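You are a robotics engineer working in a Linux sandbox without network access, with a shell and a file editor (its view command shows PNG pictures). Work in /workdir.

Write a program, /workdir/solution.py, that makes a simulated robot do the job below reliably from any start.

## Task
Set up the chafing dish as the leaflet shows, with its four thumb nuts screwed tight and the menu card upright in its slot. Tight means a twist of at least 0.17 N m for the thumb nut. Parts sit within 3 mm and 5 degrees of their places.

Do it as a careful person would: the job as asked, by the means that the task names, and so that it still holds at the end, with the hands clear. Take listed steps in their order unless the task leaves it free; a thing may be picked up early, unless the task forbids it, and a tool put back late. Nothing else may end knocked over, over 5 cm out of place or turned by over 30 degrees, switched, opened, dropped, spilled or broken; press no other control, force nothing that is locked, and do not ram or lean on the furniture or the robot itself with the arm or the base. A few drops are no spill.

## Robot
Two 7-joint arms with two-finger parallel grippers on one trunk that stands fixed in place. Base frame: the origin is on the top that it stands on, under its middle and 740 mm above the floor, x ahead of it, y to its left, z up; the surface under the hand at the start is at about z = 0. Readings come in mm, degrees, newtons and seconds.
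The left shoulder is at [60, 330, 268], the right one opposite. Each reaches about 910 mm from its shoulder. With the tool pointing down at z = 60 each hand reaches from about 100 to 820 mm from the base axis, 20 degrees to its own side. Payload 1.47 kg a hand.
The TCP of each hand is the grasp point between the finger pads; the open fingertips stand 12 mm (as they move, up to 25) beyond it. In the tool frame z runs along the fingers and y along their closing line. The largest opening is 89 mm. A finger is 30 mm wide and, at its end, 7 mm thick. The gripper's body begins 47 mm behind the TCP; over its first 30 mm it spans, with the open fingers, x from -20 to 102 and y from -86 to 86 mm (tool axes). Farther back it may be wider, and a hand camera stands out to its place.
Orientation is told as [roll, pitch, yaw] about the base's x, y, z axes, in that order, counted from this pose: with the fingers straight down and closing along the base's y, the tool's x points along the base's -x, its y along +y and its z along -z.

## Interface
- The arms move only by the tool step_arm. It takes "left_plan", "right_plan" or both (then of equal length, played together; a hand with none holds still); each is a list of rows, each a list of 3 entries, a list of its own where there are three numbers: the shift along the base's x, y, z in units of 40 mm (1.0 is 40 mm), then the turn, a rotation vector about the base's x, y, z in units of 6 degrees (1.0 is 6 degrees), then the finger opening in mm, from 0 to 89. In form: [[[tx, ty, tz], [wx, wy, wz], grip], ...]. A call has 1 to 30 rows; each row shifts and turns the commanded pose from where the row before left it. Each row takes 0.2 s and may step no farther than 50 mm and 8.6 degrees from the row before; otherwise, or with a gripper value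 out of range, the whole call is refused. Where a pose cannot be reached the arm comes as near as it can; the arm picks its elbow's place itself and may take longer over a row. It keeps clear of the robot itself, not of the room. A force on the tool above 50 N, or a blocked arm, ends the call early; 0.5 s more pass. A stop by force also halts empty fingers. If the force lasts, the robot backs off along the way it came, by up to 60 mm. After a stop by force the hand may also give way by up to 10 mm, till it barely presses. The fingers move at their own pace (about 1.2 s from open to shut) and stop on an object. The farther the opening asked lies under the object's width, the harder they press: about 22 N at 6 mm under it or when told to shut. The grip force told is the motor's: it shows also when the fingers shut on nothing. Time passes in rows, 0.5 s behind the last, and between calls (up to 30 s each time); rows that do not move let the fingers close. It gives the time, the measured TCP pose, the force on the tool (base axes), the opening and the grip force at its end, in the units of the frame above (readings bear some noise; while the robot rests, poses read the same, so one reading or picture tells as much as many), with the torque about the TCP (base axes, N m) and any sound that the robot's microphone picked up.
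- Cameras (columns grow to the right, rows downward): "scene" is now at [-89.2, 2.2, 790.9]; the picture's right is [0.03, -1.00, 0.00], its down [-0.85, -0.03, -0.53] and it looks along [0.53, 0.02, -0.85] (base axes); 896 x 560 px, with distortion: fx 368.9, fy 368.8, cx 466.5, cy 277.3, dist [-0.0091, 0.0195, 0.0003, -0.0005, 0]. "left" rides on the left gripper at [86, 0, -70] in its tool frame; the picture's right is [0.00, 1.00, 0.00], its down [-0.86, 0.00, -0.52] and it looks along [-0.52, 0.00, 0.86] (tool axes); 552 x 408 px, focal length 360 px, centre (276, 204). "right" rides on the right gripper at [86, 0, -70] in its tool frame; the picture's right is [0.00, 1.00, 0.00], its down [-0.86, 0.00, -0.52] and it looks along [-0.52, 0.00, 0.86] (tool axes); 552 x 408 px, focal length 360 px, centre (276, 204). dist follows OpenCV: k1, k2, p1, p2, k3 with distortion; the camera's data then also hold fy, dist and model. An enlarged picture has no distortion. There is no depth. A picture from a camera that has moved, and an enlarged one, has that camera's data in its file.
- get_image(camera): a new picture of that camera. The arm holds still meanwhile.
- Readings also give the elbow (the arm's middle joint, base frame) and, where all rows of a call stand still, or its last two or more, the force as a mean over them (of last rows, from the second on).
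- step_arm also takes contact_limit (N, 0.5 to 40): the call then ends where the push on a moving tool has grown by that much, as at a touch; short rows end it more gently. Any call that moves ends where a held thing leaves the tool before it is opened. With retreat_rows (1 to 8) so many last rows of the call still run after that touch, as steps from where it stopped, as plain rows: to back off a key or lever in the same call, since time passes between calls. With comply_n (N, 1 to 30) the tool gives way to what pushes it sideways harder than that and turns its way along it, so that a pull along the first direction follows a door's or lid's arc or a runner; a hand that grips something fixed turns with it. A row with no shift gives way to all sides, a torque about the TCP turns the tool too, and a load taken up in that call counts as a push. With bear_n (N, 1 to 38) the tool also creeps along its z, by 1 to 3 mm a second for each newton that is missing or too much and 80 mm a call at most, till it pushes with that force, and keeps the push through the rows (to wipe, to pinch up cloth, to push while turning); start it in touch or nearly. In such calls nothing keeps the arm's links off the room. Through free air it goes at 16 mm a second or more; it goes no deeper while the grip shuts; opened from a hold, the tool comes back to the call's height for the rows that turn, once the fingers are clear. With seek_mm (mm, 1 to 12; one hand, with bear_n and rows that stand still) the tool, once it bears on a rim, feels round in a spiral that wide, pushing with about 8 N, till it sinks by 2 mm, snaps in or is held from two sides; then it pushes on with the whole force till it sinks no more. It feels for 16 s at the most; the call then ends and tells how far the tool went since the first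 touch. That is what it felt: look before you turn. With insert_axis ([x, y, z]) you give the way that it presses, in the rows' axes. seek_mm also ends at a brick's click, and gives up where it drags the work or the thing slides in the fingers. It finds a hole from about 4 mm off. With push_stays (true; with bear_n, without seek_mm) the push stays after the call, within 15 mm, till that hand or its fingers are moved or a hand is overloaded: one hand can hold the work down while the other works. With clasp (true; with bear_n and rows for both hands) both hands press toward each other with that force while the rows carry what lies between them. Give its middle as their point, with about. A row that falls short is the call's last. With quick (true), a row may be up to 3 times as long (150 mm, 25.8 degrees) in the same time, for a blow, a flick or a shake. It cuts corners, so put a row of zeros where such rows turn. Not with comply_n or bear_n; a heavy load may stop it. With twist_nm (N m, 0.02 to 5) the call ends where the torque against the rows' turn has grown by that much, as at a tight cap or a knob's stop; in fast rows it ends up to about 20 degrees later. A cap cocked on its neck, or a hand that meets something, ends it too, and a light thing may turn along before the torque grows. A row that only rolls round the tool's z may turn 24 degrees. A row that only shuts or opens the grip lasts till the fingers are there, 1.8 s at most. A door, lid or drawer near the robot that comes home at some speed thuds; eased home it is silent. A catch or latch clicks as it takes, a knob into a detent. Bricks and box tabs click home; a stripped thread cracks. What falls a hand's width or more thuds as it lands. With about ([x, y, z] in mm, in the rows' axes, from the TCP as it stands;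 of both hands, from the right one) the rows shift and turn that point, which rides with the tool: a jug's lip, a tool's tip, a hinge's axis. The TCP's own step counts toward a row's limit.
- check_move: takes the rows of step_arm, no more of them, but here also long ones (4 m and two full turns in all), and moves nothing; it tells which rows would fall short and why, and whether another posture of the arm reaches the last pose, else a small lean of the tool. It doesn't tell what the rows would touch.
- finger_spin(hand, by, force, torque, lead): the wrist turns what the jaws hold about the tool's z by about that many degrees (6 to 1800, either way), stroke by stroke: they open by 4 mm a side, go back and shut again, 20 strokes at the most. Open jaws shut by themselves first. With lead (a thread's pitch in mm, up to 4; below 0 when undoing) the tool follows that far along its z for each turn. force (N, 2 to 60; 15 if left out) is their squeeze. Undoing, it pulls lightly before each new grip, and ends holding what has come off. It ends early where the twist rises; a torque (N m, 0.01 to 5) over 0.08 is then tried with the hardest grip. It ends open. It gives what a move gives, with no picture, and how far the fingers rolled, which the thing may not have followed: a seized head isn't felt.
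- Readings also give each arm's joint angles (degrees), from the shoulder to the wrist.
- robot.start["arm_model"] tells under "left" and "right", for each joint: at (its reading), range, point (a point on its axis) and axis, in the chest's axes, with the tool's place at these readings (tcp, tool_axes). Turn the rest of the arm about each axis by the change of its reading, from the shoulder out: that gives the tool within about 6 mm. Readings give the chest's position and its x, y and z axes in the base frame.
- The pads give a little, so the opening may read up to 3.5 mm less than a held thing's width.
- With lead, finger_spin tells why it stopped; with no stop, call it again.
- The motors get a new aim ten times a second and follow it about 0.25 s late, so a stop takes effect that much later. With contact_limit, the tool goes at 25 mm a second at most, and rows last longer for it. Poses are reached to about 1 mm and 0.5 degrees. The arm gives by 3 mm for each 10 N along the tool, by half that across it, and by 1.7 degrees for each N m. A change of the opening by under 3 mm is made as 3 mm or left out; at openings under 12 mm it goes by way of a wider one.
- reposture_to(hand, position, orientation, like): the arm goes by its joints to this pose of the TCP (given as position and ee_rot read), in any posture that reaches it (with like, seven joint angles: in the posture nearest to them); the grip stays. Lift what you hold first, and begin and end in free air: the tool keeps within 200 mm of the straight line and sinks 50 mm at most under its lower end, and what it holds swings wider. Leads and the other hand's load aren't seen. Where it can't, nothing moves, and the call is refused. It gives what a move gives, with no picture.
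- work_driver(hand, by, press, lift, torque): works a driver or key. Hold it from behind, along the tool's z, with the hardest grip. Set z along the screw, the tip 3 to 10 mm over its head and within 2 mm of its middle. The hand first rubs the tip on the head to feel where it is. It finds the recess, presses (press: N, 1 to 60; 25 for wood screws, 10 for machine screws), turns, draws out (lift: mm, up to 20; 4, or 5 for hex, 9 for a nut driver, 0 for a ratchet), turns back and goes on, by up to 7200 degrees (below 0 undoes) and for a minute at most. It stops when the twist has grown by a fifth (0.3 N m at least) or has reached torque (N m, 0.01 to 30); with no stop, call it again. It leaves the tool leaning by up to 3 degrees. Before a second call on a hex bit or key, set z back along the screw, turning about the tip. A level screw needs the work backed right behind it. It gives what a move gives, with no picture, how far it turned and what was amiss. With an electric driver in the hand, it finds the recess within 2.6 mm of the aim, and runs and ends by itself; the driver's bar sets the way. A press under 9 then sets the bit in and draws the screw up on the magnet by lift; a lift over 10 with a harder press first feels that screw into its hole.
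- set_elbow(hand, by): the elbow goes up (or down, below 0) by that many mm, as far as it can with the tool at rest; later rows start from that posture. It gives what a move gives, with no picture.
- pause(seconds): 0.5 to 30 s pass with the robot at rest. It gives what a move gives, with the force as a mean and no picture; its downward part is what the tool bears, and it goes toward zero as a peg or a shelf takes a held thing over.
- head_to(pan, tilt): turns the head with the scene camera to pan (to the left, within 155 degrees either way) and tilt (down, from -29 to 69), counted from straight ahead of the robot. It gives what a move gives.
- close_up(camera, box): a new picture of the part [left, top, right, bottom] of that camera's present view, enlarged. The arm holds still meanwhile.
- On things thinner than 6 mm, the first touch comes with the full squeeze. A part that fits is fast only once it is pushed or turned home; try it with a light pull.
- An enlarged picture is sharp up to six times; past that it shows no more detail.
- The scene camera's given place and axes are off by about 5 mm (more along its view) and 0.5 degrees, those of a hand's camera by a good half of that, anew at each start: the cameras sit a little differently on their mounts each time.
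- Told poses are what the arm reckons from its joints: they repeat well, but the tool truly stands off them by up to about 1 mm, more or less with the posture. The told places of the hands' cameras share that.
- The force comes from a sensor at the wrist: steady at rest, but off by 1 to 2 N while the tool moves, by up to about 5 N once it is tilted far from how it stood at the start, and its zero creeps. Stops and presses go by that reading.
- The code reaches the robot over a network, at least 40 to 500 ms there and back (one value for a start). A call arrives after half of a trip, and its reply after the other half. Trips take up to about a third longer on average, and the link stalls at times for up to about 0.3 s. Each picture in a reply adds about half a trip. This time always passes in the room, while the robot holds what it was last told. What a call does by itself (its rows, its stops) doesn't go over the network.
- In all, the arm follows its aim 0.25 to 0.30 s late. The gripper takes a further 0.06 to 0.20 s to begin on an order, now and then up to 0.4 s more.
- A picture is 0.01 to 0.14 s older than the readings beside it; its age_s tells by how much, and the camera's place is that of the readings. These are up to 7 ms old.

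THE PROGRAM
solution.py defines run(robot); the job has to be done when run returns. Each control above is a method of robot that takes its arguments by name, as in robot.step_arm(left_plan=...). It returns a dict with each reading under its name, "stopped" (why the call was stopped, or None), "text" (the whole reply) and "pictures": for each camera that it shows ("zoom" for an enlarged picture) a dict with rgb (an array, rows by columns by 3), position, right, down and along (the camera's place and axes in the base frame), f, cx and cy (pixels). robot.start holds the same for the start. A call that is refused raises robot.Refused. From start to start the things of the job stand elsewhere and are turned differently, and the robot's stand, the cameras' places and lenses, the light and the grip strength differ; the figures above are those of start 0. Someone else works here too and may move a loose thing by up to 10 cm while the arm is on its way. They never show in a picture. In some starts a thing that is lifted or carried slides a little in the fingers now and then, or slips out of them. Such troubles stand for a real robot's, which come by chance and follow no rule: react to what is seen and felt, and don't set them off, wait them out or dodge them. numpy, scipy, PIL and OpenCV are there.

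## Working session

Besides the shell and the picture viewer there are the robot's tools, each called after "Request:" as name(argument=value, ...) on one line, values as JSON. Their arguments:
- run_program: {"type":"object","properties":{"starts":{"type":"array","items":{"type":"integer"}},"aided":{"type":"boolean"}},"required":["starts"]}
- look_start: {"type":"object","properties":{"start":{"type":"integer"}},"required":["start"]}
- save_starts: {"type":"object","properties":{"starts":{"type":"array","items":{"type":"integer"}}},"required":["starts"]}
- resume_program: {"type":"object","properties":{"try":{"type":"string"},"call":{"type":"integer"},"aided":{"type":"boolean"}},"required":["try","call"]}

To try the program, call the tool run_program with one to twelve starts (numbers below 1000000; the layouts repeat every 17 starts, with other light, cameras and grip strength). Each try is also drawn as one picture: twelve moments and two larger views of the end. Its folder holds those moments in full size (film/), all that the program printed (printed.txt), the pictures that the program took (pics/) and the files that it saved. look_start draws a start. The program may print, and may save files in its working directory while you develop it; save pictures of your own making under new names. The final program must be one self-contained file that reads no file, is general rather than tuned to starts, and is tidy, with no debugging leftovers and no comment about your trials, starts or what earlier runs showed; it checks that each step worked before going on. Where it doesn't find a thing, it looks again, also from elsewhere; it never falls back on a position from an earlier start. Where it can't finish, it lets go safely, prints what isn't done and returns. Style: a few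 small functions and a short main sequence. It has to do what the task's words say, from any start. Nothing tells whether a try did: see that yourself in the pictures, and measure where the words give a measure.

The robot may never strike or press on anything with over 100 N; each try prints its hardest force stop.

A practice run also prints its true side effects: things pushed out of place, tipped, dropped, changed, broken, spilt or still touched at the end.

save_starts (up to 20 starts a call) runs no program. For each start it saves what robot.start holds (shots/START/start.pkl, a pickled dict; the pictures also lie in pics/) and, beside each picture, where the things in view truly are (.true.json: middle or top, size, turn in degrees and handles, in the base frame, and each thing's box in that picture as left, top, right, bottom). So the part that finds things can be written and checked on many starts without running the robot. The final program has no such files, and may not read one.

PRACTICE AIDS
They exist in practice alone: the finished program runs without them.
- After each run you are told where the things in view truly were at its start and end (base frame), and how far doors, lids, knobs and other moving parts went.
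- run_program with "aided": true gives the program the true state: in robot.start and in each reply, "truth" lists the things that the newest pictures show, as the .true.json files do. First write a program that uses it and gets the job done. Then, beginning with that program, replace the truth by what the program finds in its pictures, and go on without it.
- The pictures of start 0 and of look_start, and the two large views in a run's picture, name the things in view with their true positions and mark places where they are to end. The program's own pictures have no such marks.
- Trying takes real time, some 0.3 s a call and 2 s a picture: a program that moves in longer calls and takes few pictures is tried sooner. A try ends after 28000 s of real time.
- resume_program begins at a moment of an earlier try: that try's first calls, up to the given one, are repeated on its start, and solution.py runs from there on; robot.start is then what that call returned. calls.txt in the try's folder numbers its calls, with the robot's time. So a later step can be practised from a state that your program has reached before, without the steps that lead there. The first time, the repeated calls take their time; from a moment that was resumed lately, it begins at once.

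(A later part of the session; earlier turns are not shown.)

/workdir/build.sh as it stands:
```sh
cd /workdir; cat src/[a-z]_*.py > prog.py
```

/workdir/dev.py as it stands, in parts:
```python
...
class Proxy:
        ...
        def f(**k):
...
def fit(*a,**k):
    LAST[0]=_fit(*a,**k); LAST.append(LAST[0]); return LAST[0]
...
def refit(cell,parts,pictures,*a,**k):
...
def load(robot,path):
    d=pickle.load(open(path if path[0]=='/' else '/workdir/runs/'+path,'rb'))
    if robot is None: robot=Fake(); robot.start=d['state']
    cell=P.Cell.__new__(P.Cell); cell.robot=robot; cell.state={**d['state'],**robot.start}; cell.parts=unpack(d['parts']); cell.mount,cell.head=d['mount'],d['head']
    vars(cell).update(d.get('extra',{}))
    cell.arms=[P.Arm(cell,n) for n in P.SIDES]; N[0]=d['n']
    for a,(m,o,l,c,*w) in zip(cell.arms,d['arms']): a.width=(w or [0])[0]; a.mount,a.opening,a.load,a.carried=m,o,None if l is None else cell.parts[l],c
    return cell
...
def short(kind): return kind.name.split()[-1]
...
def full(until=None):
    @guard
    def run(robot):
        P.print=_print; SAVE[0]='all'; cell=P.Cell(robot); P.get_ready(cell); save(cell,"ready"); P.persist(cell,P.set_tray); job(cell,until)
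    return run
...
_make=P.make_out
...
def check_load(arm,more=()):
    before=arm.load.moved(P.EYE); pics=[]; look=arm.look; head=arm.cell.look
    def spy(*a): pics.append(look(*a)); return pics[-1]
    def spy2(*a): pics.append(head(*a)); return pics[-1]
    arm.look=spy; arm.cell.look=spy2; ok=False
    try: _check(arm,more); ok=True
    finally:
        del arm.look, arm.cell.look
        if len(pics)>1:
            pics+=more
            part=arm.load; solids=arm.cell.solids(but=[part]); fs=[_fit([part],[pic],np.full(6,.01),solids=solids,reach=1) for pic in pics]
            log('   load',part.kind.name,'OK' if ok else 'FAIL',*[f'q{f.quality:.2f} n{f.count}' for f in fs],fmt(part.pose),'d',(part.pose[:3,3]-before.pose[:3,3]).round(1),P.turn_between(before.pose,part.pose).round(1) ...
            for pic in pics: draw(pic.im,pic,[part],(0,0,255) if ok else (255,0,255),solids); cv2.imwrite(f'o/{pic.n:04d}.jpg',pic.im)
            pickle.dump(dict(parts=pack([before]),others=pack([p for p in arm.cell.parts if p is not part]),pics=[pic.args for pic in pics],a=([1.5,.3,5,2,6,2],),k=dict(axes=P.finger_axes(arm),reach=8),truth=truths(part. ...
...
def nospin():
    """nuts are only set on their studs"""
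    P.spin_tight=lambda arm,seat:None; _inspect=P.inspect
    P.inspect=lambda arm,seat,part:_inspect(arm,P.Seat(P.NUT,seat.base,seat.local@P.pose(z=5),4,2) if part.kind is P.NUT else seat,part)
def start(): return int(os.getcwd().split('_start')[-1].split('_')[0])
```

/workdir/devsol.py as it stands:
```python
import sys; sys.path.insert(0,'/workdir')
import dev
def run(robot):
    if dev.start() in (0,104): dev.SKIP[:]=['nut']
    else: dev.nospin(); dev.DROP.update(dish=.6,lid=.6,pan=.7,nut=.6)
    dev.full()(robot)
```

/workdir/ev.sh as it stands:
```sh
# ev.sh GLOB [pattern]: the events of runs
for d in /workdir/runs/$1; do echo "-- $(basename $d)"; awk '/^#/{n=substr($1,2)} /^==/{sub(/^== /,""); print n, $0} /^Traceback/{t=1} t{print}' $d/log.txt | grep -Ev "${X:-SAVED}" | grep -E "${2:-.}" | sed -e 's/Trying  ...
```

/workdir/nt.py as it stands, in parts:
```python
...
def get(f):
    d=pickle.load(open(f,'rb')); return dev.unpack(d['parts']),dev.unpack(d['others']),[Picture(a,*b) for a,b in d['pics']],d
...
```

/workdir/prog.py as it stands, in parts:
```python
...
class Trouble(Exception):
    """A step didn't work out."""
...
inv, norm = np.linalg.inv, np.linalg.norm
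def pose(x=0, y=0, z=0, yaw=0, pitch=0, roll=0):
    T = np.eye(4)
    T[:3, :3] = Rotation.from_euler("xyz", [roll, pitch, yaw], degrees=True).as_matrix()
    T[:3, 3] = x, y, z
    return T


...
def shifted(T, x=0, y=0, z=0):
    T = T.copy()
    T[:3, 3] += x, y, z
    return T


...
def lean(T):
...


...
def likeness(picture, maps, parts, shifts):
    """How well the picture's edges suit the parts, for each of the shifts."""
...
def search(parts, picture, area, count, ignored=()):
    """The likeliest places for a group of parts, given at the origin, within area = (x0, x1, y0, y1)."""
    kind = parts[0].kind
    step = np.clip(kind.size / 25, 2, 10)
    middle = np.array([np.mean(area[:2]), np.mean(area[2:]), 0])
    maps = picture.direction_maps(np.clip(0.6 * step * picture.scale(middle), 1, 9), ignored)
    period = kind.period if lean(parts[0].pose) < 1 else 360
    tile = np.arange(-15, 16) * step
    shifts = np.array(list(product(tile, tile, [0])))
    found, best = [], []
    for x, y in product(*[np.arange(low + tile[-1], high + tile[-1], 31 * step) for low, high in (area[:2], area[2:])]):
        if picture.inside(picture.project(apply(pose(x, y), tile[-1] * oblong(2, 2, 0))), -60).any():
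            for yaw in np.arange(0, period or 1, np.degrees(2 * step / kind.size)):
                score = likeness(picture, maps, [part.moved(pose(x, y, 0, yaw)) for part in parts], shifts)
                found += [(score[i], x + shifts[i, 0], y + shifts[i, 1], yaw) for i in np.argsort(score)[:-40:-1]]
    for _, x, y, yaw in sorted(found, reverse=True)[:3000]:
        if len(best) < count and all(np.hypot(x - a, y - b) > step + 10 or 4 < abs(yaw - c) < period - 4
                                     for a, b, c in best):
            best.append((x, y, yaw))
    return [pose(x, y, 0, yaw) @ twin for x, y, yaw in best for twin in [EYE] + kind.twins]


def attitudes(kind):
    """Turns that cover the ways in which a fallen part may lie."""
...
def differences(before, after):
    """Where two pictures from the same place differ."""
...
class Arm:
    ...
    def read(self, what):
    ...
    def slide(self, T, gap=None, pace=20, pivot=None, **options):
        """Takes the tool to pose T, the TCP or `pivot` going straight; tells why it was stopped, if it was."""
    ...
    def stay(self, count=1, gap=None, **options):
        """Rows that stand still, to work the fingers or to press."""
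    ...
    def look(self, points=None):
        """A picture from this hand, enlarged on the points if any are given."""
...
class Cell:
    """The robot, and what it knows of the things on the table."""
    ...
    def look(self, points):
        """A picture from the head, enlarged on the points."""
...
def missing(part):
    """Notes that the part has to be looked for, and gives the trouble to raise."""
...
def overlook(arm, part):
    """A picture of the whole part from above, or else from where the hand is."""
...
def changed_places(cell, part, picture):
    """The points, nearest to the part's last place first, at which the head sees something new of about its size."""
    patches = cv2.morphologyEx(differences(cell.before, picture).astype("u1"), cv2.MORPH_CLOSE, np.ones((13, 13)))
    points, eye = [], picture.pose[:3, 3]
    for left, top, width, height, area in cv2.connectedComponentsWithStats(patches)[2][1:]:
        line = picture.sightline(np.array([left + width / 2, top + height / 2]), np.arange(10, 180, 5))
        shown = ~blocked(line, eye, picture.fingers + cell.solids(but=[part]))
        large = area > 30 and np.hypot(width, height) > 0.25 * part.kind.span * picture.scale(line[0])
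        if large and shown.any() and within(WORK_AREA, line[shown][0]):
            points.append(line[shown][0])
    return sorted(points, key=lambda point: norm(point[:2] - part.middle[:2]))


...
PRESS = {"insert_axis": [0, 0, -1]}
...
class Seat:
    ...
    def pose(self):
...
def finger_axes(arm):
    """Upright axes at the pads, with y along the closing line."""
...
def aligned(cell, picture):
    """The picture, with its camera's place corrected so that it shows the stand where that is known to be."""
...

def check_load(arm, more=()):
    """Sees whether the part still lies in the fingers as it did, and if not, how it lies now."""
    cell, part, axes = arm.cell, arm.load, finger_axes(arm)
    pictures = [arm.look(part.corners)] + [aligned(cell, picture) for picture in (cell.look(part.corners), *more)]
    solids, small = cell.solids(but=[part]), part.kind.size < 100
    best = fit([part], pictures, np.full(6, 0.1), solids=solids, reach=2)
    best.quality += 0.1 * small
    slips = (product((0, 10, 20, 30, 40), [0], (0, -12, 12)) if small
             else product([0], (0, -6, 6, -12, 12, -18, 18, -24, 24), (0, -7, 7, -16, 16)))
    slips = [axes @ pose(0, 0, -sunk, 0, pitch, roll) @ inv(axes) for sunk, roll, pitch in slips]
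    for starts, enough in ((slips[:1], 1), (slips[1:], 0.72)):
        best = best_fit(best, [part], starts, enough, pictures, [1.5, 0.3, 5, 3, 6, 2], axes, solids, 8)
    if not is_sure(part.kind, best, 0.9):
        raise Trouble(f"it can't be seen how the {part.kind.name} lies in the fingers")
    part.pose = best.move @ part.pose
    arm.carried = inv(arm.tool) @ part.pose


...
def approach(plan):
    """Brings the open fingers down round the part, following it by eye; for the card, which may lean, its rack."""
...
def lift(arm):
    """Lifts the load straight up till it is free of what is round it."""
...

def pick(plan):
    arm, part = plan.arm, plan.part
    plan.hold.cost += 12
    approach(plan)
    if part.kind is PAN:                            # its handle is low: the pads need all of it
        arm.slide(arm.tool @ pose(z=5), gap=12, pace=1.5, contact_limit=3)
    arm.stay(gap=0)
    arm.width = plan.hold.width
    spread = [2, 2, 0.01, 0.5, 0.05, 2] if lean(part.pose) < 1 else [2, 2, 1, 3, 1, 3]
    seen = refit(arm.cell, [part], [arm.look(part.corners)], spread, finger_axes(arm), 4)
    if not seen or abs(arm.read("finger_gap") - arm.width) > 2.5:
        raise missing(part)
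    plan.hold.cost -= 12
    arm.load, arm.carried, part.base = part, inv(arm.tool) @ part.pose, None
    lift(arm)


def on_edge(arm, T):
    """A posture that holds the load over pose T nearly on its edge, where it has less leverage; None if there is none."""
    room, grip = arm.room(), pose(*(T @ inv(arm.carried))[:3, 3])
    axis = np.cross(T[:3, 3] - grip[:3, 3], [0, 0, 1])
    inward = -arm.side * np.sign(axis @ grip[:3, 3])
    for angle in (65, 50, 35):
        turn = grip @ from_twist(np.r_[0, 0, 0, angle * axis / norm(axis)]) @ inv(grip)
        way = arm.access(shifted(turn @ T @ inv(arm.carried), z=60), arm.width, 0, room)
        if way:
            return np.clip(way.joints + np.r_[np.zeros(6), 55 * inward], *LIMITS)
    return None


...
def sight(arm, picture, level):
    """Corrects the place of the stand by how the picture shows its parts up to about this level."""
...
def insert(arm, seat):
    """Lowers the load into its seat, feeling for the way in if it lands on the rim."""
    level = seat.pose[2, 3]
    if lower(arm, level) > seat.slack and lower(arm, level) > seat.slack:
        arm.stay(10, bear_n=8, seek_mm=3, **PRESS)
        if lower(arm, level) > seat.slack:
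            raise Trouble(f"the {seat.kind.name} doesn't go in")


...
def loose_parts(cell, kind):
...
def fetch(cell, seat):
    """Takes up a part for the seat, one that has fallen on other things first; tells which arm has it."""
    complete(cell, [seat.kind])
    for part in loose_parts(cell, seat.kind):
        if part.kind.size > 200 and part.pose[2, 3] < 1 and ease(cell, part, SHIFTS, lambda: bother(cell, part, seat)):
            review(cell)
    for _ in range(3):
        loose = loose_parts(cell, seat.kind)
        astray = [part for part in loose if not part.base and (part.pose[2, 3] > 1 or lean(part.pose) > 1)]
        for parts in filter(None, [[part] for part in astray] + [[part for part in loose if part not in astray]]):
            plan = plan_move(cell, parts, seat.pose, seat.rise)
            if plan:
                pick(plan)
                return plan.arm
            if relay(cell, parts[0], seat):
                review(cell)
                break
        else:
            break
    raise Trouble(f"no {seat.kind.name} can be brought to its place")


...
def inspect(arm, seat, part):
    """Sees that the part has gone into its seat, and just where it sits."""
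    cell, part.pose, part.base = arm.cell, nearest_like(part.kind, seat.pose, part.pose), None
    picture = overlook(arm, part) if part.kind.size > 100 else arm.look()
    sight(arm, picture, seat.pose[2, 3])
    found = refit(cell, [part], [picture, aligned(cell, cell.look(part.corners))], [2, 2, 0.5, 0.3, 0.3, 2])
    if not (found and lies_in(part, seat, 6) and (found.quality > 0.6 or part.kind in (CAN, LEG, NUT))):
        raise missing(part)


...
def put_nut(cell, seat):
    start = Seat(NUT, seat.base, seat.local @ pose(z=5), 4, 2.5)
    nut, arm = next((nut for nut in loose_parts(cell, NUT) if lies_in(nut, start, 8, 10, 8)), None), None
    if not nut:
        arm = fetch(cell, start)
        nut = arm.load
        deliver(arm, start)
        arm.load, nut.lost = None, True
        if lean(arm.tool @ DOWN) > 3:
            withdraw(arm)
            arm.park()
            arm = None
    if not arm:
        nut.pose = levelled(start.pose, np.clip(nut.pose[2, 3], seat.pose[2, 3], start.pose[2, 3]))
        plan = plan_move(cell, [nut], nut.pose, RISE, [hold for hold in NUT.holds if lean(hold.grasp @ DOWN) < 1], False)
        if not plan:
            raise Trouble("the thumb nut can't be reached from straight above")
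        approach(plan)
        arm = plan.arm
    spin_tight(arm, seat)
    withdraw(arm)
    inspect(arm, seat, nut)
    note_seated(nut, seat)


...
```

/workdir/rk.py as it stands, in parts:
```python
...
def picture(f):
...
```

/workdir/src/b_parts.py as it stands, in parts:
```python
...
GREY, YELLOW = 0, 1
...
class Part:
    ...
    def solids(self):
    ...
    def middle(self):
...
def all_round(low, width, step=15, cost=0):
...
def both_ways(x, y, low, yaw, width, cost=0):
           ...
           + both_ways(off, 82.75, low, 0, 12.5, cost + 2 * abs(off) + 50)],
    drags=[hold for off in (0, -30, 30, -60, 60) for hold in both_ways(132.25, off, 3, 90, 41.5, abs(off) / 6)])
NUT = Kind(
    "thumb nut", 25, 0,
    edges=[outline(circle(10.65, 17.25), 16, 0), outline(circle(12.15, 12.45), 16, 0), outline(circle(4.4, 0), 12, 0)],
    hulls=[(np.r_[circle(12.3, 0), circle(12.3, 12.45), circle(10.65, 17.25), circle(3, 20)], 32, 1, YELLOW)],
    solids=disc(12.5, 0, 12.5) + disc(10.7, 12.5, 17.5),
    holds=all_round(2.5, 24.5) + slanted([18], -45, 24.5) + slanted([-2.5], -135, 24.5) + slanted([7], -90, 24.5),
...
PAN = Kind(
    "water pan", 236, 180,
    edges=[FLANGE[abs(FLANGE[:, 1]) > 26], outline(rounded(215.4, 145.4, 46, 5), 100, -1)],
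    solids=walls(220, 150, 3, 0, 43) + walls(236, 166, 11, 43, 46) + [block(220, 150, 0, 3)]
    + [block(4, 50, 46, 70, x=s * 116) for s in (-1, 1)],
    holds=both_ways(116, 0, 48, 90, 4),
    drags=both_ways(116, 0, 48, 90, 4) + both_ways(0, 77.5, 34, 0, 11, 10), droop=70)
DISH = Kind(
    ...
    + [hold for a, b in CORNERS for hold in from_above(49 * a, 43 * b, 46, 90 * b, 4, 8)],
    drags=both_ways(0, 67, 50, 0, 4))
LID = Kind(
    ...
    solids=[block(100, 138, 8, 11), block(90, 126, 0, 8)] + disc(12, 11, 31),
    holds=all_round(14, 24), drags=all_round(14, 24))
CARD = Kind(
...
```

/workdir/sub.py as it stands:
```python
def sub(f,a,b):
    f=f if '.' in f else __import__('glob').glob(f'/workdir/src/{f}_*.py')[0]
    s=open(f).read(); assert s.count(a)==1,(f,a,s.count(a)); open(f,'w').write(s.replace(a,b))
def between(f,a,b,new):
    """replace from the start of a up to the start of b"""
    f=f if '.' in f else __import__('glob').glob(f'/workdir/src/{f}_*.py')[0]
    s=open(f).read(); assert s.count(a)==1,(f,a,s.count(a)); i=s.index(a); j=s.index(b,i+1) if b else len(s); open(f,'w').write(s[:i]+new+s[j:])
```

View /workdir/v/a.png

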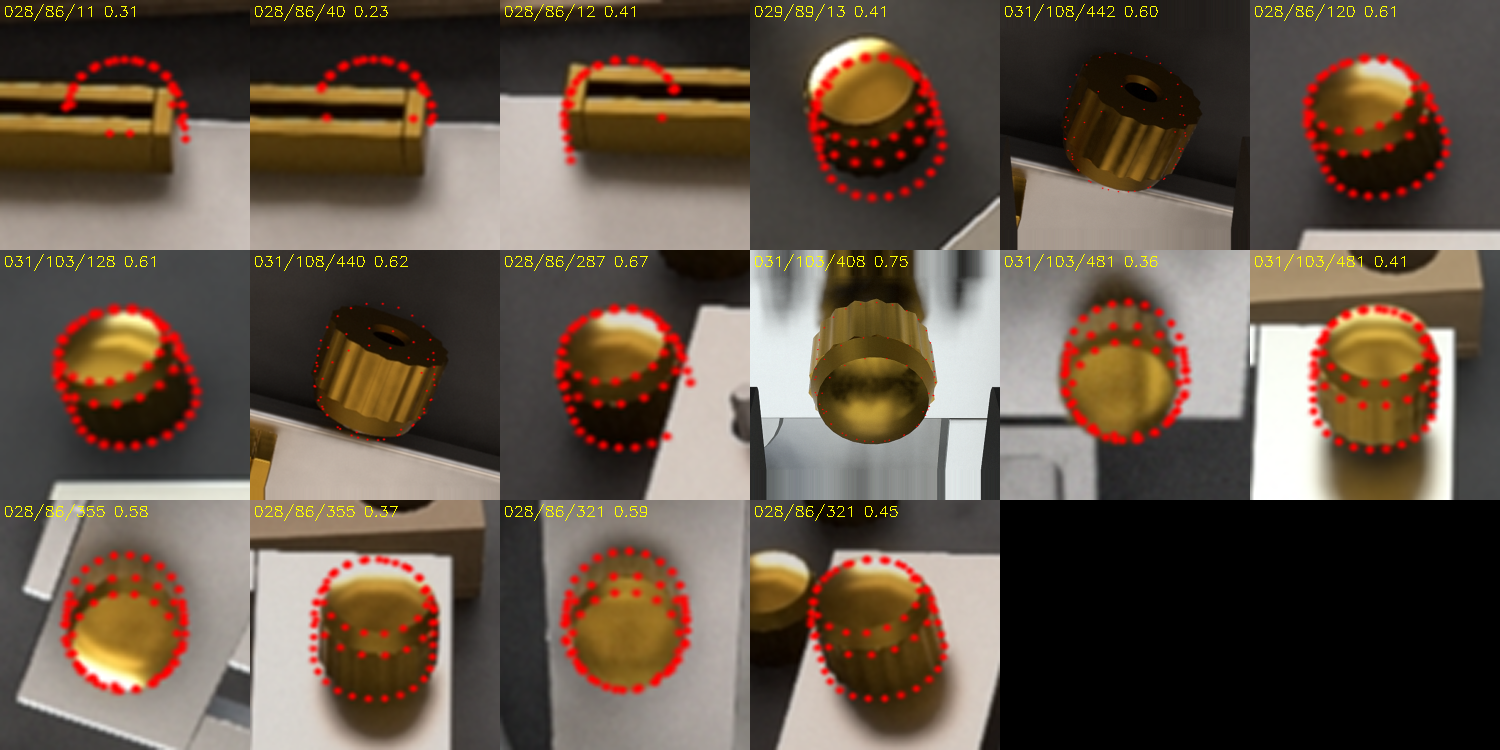

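```bash
cd /workdir && export OMP_NUM_THREADS=1 && cat > /tmp/e.py <<'EOF'
from sub import *
sub('g','''def check_load(arm, more=()):
    """Sees whether the part still lies in the fingers as it did, and if not, how it lies now."""
    cell, part, axes = arm.cell, arm.load, finger_axes(arm)
    pictures = [arm.look(part.corners)] + [aligned(cell, picture) for picture in (cell.look(part.corners), *more)]
''','''def head_views(cell, part):
    """The head's picture of a part at the stand; none of a nut, which it shows too coarsely."""
    return [] if part.kind is NUT else [aligned(cell, cell.look(part.corners))]


def check_load(arm, more=()):
    """Sees whether the part still lies in the fingers as it did, and if not, how it lies now."""
    cell, part, axes = arm.cell, arm.load, finger_axes(arm)
    pictures = [arm.look(part.corners)] + head_views(cell, part) + [aligned(cell, picture) for picture in more]
''')
between('g','def pick(plan):','def on_edge','''def is_upended(cell, nut, picture, quality):
    """Whether a nut that fits a close picture this well lies the other way up than was thought."""
    return quality < max(0.65, fit([Part(NUT, nut.pose @ NUT.twins[0])], [picture], solids=cell.solids([nut])).quality)


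def pick(plan):
    cell, arm, part = plan.arm.cell, plan.arm, plan.part
    plan.hold.cost += 12
    approach(plan)
    if part.kind is PAN:                            # its handle is low: the pads need all of it
        arm.slide(arm.tool @ pose(z=5), gap=12, pace=1.5, contact_limit=3)
    arm.stay(gap=0)
    arm.width, picture = plan.hold.width, arm.look(part.corners)
    spread = [2, 2, 0.01, 0.5, 0.05, 2] if lean(part.pose) < 1 else [2, 2, 1, 3, 1, 3]
    seen = refit(cell, [part], [picture], spread, finger_axes(arm), 4)
    held = seen and abs(arm.read("finger_gap") - arm.width) <= 2.5
    if not held or part.kind is NUT and is_upended(cell, part, picture, seen.quality):
        raise missing(part)
    plan.hold.cost -= 12
    arm.load, arm.carried, part.base = part, inv(arm.tool) @ part.pose, None
    lift(arm)


''')
sub('g','''        arm.stay(10, bear_n=8, seek_mm=3, **PRESS)
''','''        arm.stay(10, bear_n=8, seek_mm=3, **PRESS)
        arm.slide(shifted(arm.tool, z=3))
''')
sub('h','''    picture = overlook(arm, part) if part.kind.size > 100 else arm.look()
    sight(arm, picture, seat.pose[2, 3])
    found = refit(cell, [part], [picture, aligned(cell, cell.look(part.corners))], [2, 2, 0.5, 0.3, 0.3, 2])
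''','''    picture = overlook(arm, part) if part.kind.size > 100 else arm.look()
    sight(arm, picture, seat.pose[2, 3])
    pictures = [arm.look(part.corners) if part.kind is NUT else picture] + head_views(cell, part)
    found = refit(cell, [part], pictures, [2, 2, 0.5, 0.3, 0.3, 2])
''')
sub('h','seat.local @ pose(z=5), 4, 2.5)','seat.local @ pose(z=6), 3, 2.2)')
sub('h','''    raise Trouble(f"no {seat.kind.name} can be brought to its place")''','''    for part in loose_parts(cell, seat.kind)[:1]:
        part.lost = True
    raise Trouble(f"no {seat.kind.name} can be brought to its place")''')
sub('f','''    patches = cv2.morphologyEx(differences(cell.before, picture).astype("u1"), cv2.MORPH_CLOSE, np.ones((13, 13)))
''','''    changed = differences(cell.before, picture) & (picture.channels[YELLOW] > part.kind.tint)
    patches = cv2.morphologyEx(changed.astype("u1"), cv2.MORPH_CLOSE, np.ones((13, 13)))
''')
sub('c','''    found, best = [], []
    for turn in attitudes(kind):
        part = Part(kind, pose(*point) @ turn @ centred)
        shifts = (across[np.argsort(likeness(first, maps[0], [part], across))[-10:], None] + along).reshape(-1, 3)
''','''    parts = [Part(kind, pose(*point) @ turn @ centred) for turn in attitudes(kind)]
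    rough = sorted([(likeness(first, maps[0], [part], across), part) for part in parts], key=lambda pair: -pair[0].max())
    found, best = [], []
    for score, part in rough[:1200]:
        shifts = (across[np.argsort(score)[-10:], None] + along).reshape(-1, 3)
''')
sub('b','''both_ways(0, 77.5, 34, 0, 11, 10), droop=70)''','''both_ways(0, 77.5, 34, 0, 11, 10), topples=88, droop=70)''')
sub('b','''    drags=both_ways(0, 67, 50, 0, 4))''','''    drags=both_ways(0, 67, 50, 0, 4), topples=88)''')
sub('b','''both_ways(132.25, off, 3, 90, 41.5, abs(off) / 6)])''','''both_ways(132.25, off, 3, 90, 41.5, abs(off) / 6)],
    topples=64)''')
sub('b','''drags=all_round(14, 24))''','''drags=all_round(14, 24), topples=64)''')
sub('dev.py','''        if len(pics)>1:
            pics+=more''','''        if pics:
            pics+=more''')
sub('dev.py','pics[0].truth+pics[1].truth','pics[0].truth+pics[-1].truth')
sub('dev.py','P.pose(z=5),4,2)','P.pose(z=7),4,2)')
EOF
PYTHONPATH=. python /tmp/e.py && sh build.sh && ls runs/*/o/*_make.pkl | wc -l; grep -h "== MAKE" runs/*/log.txt | awk '{print $3,$4}' | cut -d'[' -f1 | sort | uniq -c; cat rk.py | head -30
```

```text
78
      4 dish lid
     11 food dish
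     21 fuel can
     24 leg 
     11 menu card
     43 pan frame
     21 thumb nut
     26 water pan
"""rank of the true pose among the search's candidates, on all recorded first overviews"""
import os,sys,json,glob,time,pickle
import lay,dev
from prog import *
import prog as P
def overviews(): return dict(sorted((int(f[3:-4]),f) for f in glob.glob('ov/*.pkl')))
def picture(f):
    a,b=pickle.load(open(f,'rb'))['pics'][0]; return Picture(a,*b)
def test(item):
    k,f=item; pic=picture(f); cell=lay.load(k%17); out=[]
    for kind in KIT:
        if kind is NUT or (os.environ.get('K') and dev.short(kind) not in os.environ['K']): continue
        c=search([Part(kind,EYE)]+IN_RACK*(kind is RACK),pic,WORK_AREA,60,[p.corners+[10,0,0] for p in cell.of(EASELS[0])]); r=[]
        for p in cell.of(kind):
            r.append(next((i for i,T in enumerate(c) if distance(T,p.pose)<38 and (not kind.period or norm(turn_between(nearest_like(kind,T,p.pose),p.pose))<7)),99))
        out.append(f'{dev.short(kind)} {max(r,default=-1)}')
    return f'{k}({k%17}) '+' '.join(out)
if __name__=='__main__':
    from multiprocessing import Pool
    o=overviews(); o={k:v for k,v in o.items() if not sys.argv[1:] or str(k) in sys.argv[1:]}
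    for r in Pool(2).imap(test,o.items()): print(r,flush=True)
```

```bash
cd /workdir && export OMP_NUM_THREADS=1 && cat > mk.py <<'EOF'
"""re-runs recorded make_out cases: mk.py [kind words]"""
import sys,time
from nt import *
def test(f):
    try: parts,others,pics,d=get(f)
    except Exception as e: return f'{f} {e!r}'
    part=parts[0]
    if sys.argv[1:] and dev.short(part.kind) not in sys.argv[1:]: return None
    cell=P.Cell.__new__(P.Cell); cell.parts=parts+others; cell.look=lambda p:pics[0]; P.hand_views=lambda *a:pics[1:]
    t=time.time(); r=dev._make(cell,part,d['a'][0]); seen=r and Part(part.kind,r[1])
    tr=min(d['truth'],key=lambda a:norm(a[0]-(seen.middle if r else d['a'][0])),default=None)
    return f"{f[5:-9].replace('_start','/').replace('/o/','/')} {dev.short(part.kind)} "+(f'q{r[0]:.2f} {seen.middle.round().astype(int)} l{lean(r[1]):.0f}' if r else f"NONE at {d['a'][0].round().astype(int)}")+f" T {tr and (np.round(tr[0]).astype(int).tolist(),tr[2])} {time.time()-t:.0f}s"
if __name__=='__main__':
    from multiprocessing import Pool
    for r in Pool(2).imap(test,sorted(glob.glob('runs/*/o/*_make.pkl'))):
        if r: print(r,flush=True)
EOF
timeout 570 python mk.py nut pan 2>&1 | sed 's/  */ /g'
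```

```text
030/0/0364 pan q0.90 [ 686 -448 35] l0 T ([686, -449, 35], 0) 16s
030/0/0392 pan NONE at [ 549 -312 10] T ([616, -378, 94], 38) 15s
030/0/0431 pan q0.87 [ 510 -121 140] l12 T ([510, -122, 139], 11) 17s
030/0/0467 pan q0.89 [ 516 -126 138] l11 T ([516, -127, 138], 11) 16s
031/0/0378 pan q0.94 [ 710 -405 35] l0 T ([711, -406, 35], 0) 16s
031/103/0380 nut q0.57 [581 244 139] l8 T ([582, 246, 140], 0) 2s
031/103/0390 nut NONE at [682 417 10] T ([762, 309, 10], 0) 2s
031/103/0400 nut NONE at [581 244 9] T ([582, 246, 140], 0) 1s
031/103/0431 nut q0.65 [716 359 12] l85 T ([762, 309, 10], 0) 2s
031/103/0587 pan NONE at [691 78 10] T ([361, -68, 80], 55) 17s
031/103/0598 pan NONE at [236 15 100] T ([361, -68, 80], 55) 17s
031/103/0608 pan q0.80 [360 -69 80] l54 T ([361, -68, 80], 55) 17s
031/103/0622 nut q0.53 [577 -27 139] l8 T ([582, 246, 140], 0) 2s
031/103/0632 nut NONE at [691 78 10] T ([582, 246, 140], 0) 2s
031/103/0641 nut NONE at [580 222 115] T ([582, 246, 140], 0) 2s
031/103/0651 nut NONE at [534 307 15] T ([582, 246, 140], 0) 2s
031/103/0664 nut NONE at [236 15 100] T ([462, 249, 140], 0) 2s
031/103/0684 pan q0.68 [360 -69 81] l55 T ([361, -68, 80], 55) 18s
031/103/0699 pan q0.71 [360 -69 81] l55 T ([361, -68, 80], 55) 17s
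031/103/0714 pan q0.70 [360 -68 81] l55 T ([361, -68, 80], 55) 17s
031/103/0729 pan q0.69 [360 -69 81] l55 T ([361, -68, 80], 55) 16s
031/103/0744 pan q0.71 [360 -69 81] l55 T ([361, -68, 80], 55) 17s
031/108/0345 nut NONE at [ 538 -240 10] T ([547, 185, 10], 0) 1s
031/108/0354 nut NONE at [ 493 -188 115] T ([547, 185, 10], 0) 2s
031/108/0364 nut NONE at [672 19 10] T ([547, 185, 10], 0) 2s
031/108/0373 nut NONE at [543 185 10] T ([547, 185, 10], 0) 2s
031/108/0383 nut NONE at [ 669 -161 10] T ([547, 185, 10], 0) 2s
031/108/0568 pan q1.00 [ 717 -387 36] l0 T ([717, -388, 35], 0) 17s
```

```bash
cd /workdir && export OMP_NUM_THREADS=1 && W=170 sh ev.sh '031_start10[38]' 'MAKE thumb|PLACES thumb|INJECT thumb'; timeout 560 python mk.py dish lid frame 2>&1 | sed 's/  */ /g'
```

```text
-- 031_start103
376 INJECT thumb nut (581.4 244.3 192.5|-0.1 0.1 -1.5)
379 PLACES thumb nut lost [581. 244. 9.] [[579 245 130] [682 417 10]] truth [((582 246 140) 55 0)]
389 MAKE thumb nut [579. 245. 130.] 3 q0.51 [581.7 244.9 136. ] lean4 truth ((582 246 140) 55 0) 19s
399 MAKE thumb nut [682. 417. 10.] 3 NONE truth ((762 309 10) 80 0) 18s
403 MAKE thumb nut [581. 244. 9.] 1 NONE truth ((582 246 140) 55 0) 8s
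427 INJECT thumb nut (705.8 287.8 75.3|-0 0 -0)
430 PLACES thumb nut lost [706. 288. 10.] [[711 340 10]] truth []
440 MAKE thumb nut [711. 340. 10.] 3 q0.75 [715.7 359.6 13.9] lean84 truth ((762 309 10) 80 0) 19s
621 PLACES thumb nut doubted [574. -30. 133.] [[691 78 10] [580 222 115] [534 307 15] [236 15 100]] truth []
631 MAKE thumb nut [574. -30. 133.] 3 q0.51 [577.1 -27.2 135.6] lean16 truth ((582 246 140) 56 0) 18s
640 MAKE thumb nut [691. 78. 10.] 3 NONE truth ((582 246 140) 56 0) 18s
650 MAKE thumb nut [580. 222. 115.] 3 NONE truth ((582 246 140) 56 0) 18s
663 MAKE thumb nut [534. 307. 15.] 3 NONE truth ((582 246 140) 56 0) 23s
678 MAKE thumb nut [236. 15. 100.] 3 NONE truth ((462 249 140) 71 0) 29s
-- 031_start108
341 INJECT thumb nut (668.7 -161.2 193.3|-1.4 -0.5 -12.3)
344 PLACES thumb nut lost [ 669. -161. 10.] [[538 -240 10] [493 -188 115] [672 19 10] [543 185 10] [467 155 10] [425 -472 175] [507 229 10]] truth []
353 MAKE thumb nut [ 538. -240. 10.] 2 NONE truth ((547 185 10) 153 0) 33s
363 MAKE thumb nut [ 493. -188. 115.] 3 NONE truth ((547 185 10) 153 0) 18s
372 MAKE thumb nut [672. 19. 10.] 3 NONE truth ((547 185 10) 153 0) 17s
382 MAKE thumb nut [543. 185. 10.] 3 NONE truth ((547 185 10) 153 0) 18s
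393 MAKE thumb nut [ 669. -161. 10.] 2 NONE truth ((547 185 10) 153 0) 34s
028/89/0244 frame NONE at [ 755 -452 6] T ([880, -277, 6], 0) 14s
028/89/0253 frame NONE at [ 755 -452 6] T ([880, -277, 6], 0) 13s
028/89/0267 frame NONE at [ 754 -452 6] T ([880, -277, 6], 0) 14s
028/89/0276 frame NONE at [ 753 -451 6] T ([880, -277, 6], 0) 14s
028/89/0290 frame NONE at [ 755 -452 6] T ([880, -277, 6], 0) 14s
028/89/0299 frame NONE at [ 752 -451 6] T ([880, -277, 6], 0) 14s
028/89/0313 frame NONE at [ 755 -452 6] T ([880, -277, 6], 0) 14s
028/89/0322 frame NONE at [ 753 -451 6] T ([880, -277, 6], 0) 14s
028/89/0336 frame NONE at [ 755 -452 6] T ([880, -277, 6], 0) 14s
028/89/0345 frame NONE at [ 754 -452 6] T ([880, -277, 6], 0) 14s
028/89/0359 frame NONE at [ 755 -452 6] T ([880, -277, 6], 0) 14s
028/89/0369 frame NONE at [ 753 -451 6] T ([880, -277, 6], 0) 14s
029/116/0237 frame q1.05 [ 937 -365 6] l0 T ([938, -365, 6], 0) 11s
029/89/0277 frame q0.96 [ 513 -204 35] l18 T ([515, -203, 35], 19) 14s
030/0/0273 frame q0.99 [ 817 -325 31] l16 T ([818, -326, 30], 16) 12s
030/0/0296 frame q0.95 [ 813 -332 31] l16 T ([814, -332, 31], 17) 12s
030/0/0539 dish q0.88 [289 21 34] l2 T ([289, 21, 32], 0) 15s
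030/0/0600 dish q0.88 [156 182 34] l1 T ([156, 182, 32], 0) 15s
030/116/0248 frame NONE at [ 356 -197 170] T ([506, -143, 139], 0) 14s
030/116/0258 frame q0.98 [ 505 -142 140] l0 T ([506, -143, 139], 0) 13s
030/95/0270 frame q1.05 [ 909 -333 8] l0 T ([910, -332, 6], 0) 11s
031/0/0257 frame q0.97 [ 821 -342 31] l16 T ([822, -343, 30], 16) 14s
031/0/0285 frame q0.89 [ 705 -468 49] l15 T ([705, -469, 49], 15) 13s
031/103/0271 frame NONE at [320 80 10] T ([437, 160, 50], 26) 14s
031/103/0280 frame NONE at [160 61 10] T ([437, 160, 50], 26) 15s
031/103/0290 frame NONE at [ 678 -261 10] T ([437, 160, 50], 26) 14s
031/103/0300 frame NONE at [ 118 -180 10] T ([437, 160, 50], 26) 14s
031/103/0310 frame q0.93 [437 158 52] l25 T ([437, 160, 50], 26) 14s
031/108/0270 frame q0.92 [ 490 -186 35] l18 T ([490, -186, 35], 19) 13s
031/108/0630 dish q0.87 [ 335 -126 41] l4 T ([337, -125, 38], 7) 15s
031/108/0729 lid q0.90 [524 -45 163] l1 T ([525, -45, 164], 0) 9s
```

```bash
cd /workdir && export OMP_NUM_THREADS=1 && timeout 500 python fake.py 0 1 2>&1 | tail -5; cat > solution.py <<'EOF'
import sys; sys.path.insert(0,'/workdir')
import dev
def run(robot):
    dev.full()(robot)
EOF
cp solution.py devsol.py; ls shots/15 shots/15/pics 2>/dev/null | head -20
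```

```text
    for l in Pool(2,maxtasksperchild=1).imap(whole,map(int,a or [0,1,3,4,5,6,7,8,9,10,11,12,13,16])): print(l,flush=True)
             ~~~~~~~~~~~~~~~~~~~~~~~~~~~~~~~^^^^^^^^^^^^^^^^^^^^^^^^^^^^^^^^^^^^^^^^^^^^^^^^^^^^^^^^
    raise value
AttributeError: 'Pic' object has no attribute 'told'
shots/15:
pics
start.pkl

shots/15/pics:
000_left.json
000_left.png
000_left.true.json
000_right.json
000_right.png
000_right.true.json
000_scene.json
000_scene.png
000_scene.true.json
```

Request:
look_start(start=15)

```text
time: 0.0
left_position: [371.3, 126.2, 302.9]
left_ee_rot: [0.0, -0.1, -0.1]
left_force: [0.0, 0.0, 0.0]
left_wrist_torque: [0.0, 0.0, 0.0]
left_finger_gap: 88.9
left_finger_force: 0.1
left_joint angles: [43.3, -21.1, -8.5, 125.4, -3.2, 75.5, -143.9]
left_elbow: [24.0, 375.0, 560.0]
right_position: [416.5, -201.3, 313.3]
right_ee_rot: [0.0, 0.0, 0.0]
right_force: [0.0, 0.0, 0.0]
right_wrist_torque: [0.0, 0.0, 0.0]
right_finger_gap: 88.9
right_finger_force: 0.0
right_joint angles: [65.4, -25.5, -37.0, 122.0, -15.3, 79.2, -145.9]
right_elbow: [52.1, -423.1, 551.0]
chest position: [-0.0, 0.1, 267.9]
chest axes: [[1.0, 0.0, 0.0], [0.0, 1.0, 0.0], [0.0, 0.0, 1.0]]
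head pan, tilt: [-1.9, 59.9]
pictures: runs/033_start15/pics/000_scene.png, runs/033_start15/pics/000_right.png, runs/033_start15/pics/000_left.png
```

View /workdir/runs/033_start15/pics/000_scene.png

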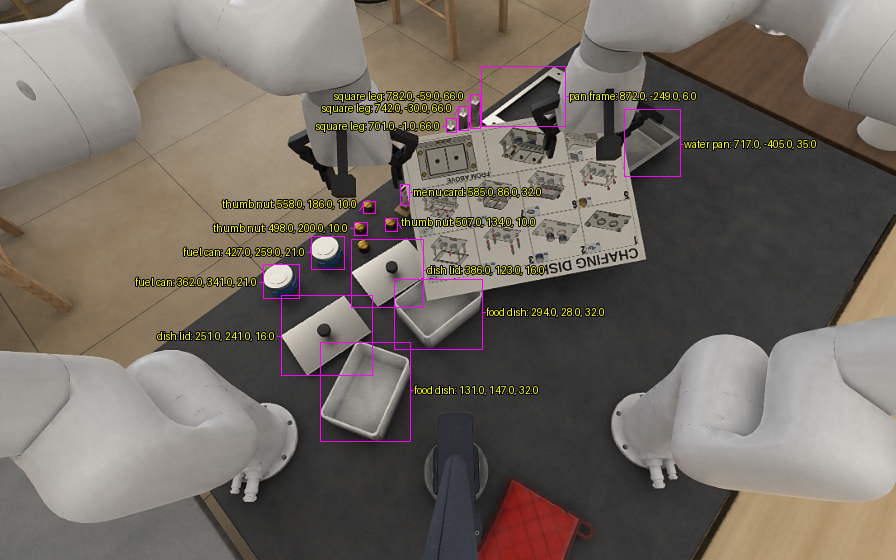

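```bash
cd /workdir && cat fake.py; python - <<'EOF'
import json
for t in json.load(open('shots/15/pics/000_scene.true.json')):
    print({k:v for k,v in t.items() if k not in('box',)} if isinstance(t,dict) else t)
EOF
```

```text
"""offline: a kinematic stand-in for the robot, with vision stubbed out"""
import dev,lay,sys,time
import prog as P
from prog import *
class Fake:
    Refused=KeyError
    def __init__(s,cell,verbose=False): s.cell=cell; s.v=verbose; s.worst={}; s.n=0; s.path=[]; s.notes=[]
    def put(s,arm,q,gap=None):
        T=link_frames(arm.side,q)[TOOL]
        r={f'{arm.name}_position':T[:3,3],f'{arm.name}_ee_rot':Rotation.from_matrix((T@DOWN)[:3,:3]).as_euler('xyz',degrees=True),f'{arm.name}_joint angles':q,'stopped':None,'time':0}
        if gap is not None: r[f'{arm.name}_finger_gap']=gap
        s.path.append(T[:3,3]); return r
    def watch(s,arm,q,what):
        c=arm.room().clearance(*placed_balls(arm.side,q,ARM_BALLS))
        if c<s.worst.get('arm',(99,))[0]: s.worst['arm']=(round(c),what)
    def reposture_to(s,hand,position,orientation,like):
        arm=s.cell.arms[hand=='right']; s.n+=1
        for q in np.linspace(arm.joints,like,8): s.watch(arm,q,'travel')
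        if s.v: print('   rep',hand,np.round(like),np.round(position),np.round(orientation),arm.load and f'lean{lean(link_frames(arm.side,like)[7]@arm.carried):.0f} {(link_frames(arm.side,like)[7]@arm.carried)[:3,3].round()}')
        return s.put(arm,np.array(like))
    def finger_spin(s,hand,**k): return {'stopped':'torque asked'}
    def step_arm(s,left_plan=None,right_plan=None,about=None,**k):
        arm=s.cell.arms[right_plan is not None]; rows=left_plan or right_plan; q=arm.joints.copy(); T=arm.tool; s.n+=1; stop=None
        for t,w,g in rows:
            T=shifted(from_twist(np.r_[0,0,0,6*np.array(w)])@shifted(T,*-T[:3,3]),*(T[:3,3]+40*np.array(t)))
            for _ in range(20):
                F=link_frames(arm.side,q); miss=np.r_[T[:3,3]-F[7,:3,3],200*np.radians(turn_between(F[7],T))]
                if abs(miss).max()<.02: break
                ax=np.array([F[i,:3,1] if i%2 else arm.side*F[i,:3,2] for i in range(7)])
                J=np.vstack([np.cross(ax,F[7,:3,3]-F[:7,:3,3]).T,200*ax.T]); d=np.degrees(J.T@np.linalg.solve(J@J.T+np.eye(6),miss))
                q=np.clip(q+d*min(1,5/abs(d).max()),*LIMITS)
            if abs(miss).max()>2 and not stop: stop=1; s.notes.append(f'short{abs(miss).max():.0f}@{sys._getframe(4).f_code.co_name}/{sys._getframe(5).f_code.co_name}')
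            s.watch(arm,q,'slide')
        if s.v: print('   step',arm.name,np.round(q),np.round(T[:3,3]),g)
        return s.put(arm,q,g if g else s.width)
def stub(cell,verbose=False):
    R=cell.robot=Fake(cell,verbose)
    class Pic: fingers=[]
    P.Arm.look=P.Cell.look=lambda *a:Pic()
    P.refit=lambda *a,**k:Fit(EYE,1,99,EYE); P.aligned=P.sight=P.check_load=lambda *a,**k:None
    P.review=lambda cell:[setattr(p,'lost',False) for p in cell.parts]; P.complete=lambda *a:None
    if not hasattr(P,'_approach'): P._approach=P.approach
    def approach(plan): R.width=plan.hold.width; P._approach(plan)
    def lower(arm,level,limit=6): arm.slide(shifted(arm.tool,z=max(level,0)-arm.load.pose[2,3]),pace=10); return 0
    P.approach=approach; P.lower=lower
    if not hasattr(P,'_centre'): P._centre=P.centre
    def centre(cell,seat,part):
        part.pose=shifted(part.pose,1.2,1.2); P._centre(cell,seat,part)
        if part.nudges!=1: R.notes.append(f'nudges{part.nudges}')
    P.centre=centre
    if not hasattr(P,'_ease'): P._ease=P.ease
    def ease(cell,part,shifts,cost):
        c=cost(); r=P._ease(cell,part,shifts,cost)
        if c>37: R.notes.append(f'cost {c:.0f}>{cost():.0f}')
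        return r
    P.ease=ease
    if not hasattr(P,'_view'): P._view=P.Arm.viewpoint
    def viewpoint(arm,point,span,*a):
        r=P._view(arm,point,span,*a)
        if r is None and not a: R.notes.append('noview')
        if r is not None and a: R.notes.append(f'side{a[0][0]}')
        return r
    P.Arm.viewpoint=viewpoint
    return R
def whole(i,verbose=None,plans=False):
    cell=lay.load(i); out=[]
    for x,y,_ in np.vstack([circle(r,0,*cell.of(NUT)[0].pose[:2,3]) for r in (50,70,90,120)]):
        if len(cell.of(NUT))<4 and Room(cell.solids()).clearance(np.array([[x,y,10.]]))>38: cell.parts.append(Part(NUT,pose(x,y)))
    R=stub(cell); P.print=lambda *a:R.notes.append(str(a[0])[14:]); dev.log=lambda *a:R.notes.append(' '.join(map(str,a[1:5]))) if a[0]=='== PLAN' and plans else None
    P.carry=dev._carry; dev.RNG[0]=np.random.default_rng(0)
    def stage(name,f):
        R.worst={}; R.path=[]; R.n=0; R.notes=[]; R.v=name==verbose; t=time.process_time()
        try: f(); P.clear_hands(cell)
        except Trouble as e: R.notes.append(f'FAILED {e}')
        w=R.worst.get('arm',(99,''))
        if w[0]<15 or R.notes or name=='frame': out.append(f"   {name} {w} calls{R.n} {time.process_time()-t:.0f}s {sorted(set(R.notes))[-6:]}")
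        return not any('FAILED' in n for n in R.notes)
    stage('tray',lambda:P.set_tray(cell)); n=0
    while (seat:=next(P.open_seats(cell),None)) and n<17 and stage(dev.short(seat.kind),lambda:P.fill(cell,seat)): n+=1
    return '\n'.join([f'{i}: {n}']+out)
if __name__=='__main__':
    from multiprocessing import Pool
    a=sys.argv[1:]
    if a and not a[-1].isdigit(): print(whole(int(a[0]),a[1],True))
    else:
        for l in Pool(2,maxtasksperchild=1).imap(whole,map(int,a or [0,1,3,4,5,6,7,8,9,10,11,12,13,16])): print(l,flush=True)
time_s
things
```

```bash
cd /workdir && export OMP_NUM_THREADS=1 && sed -i 's/P.aligned=P.sight=P.check_load=/P.is_upended=P.aligned=P.sight=P.check_load=/' fake.py && timeout 500 python fake.py 0 1 2>&1 | tail -12
```

```text
0: 17
   frame (8, 'travel') calls33 12s ['cost 88>36']
   pan (14, 'slide') calls40 12s ['cost 106>10']
1: 17
   tray (45, 'travel') calls12 4s ['cost 1014>47']
   frame (45, 'travel') calls26 1s ['side0', 'side120', 'side240']
```

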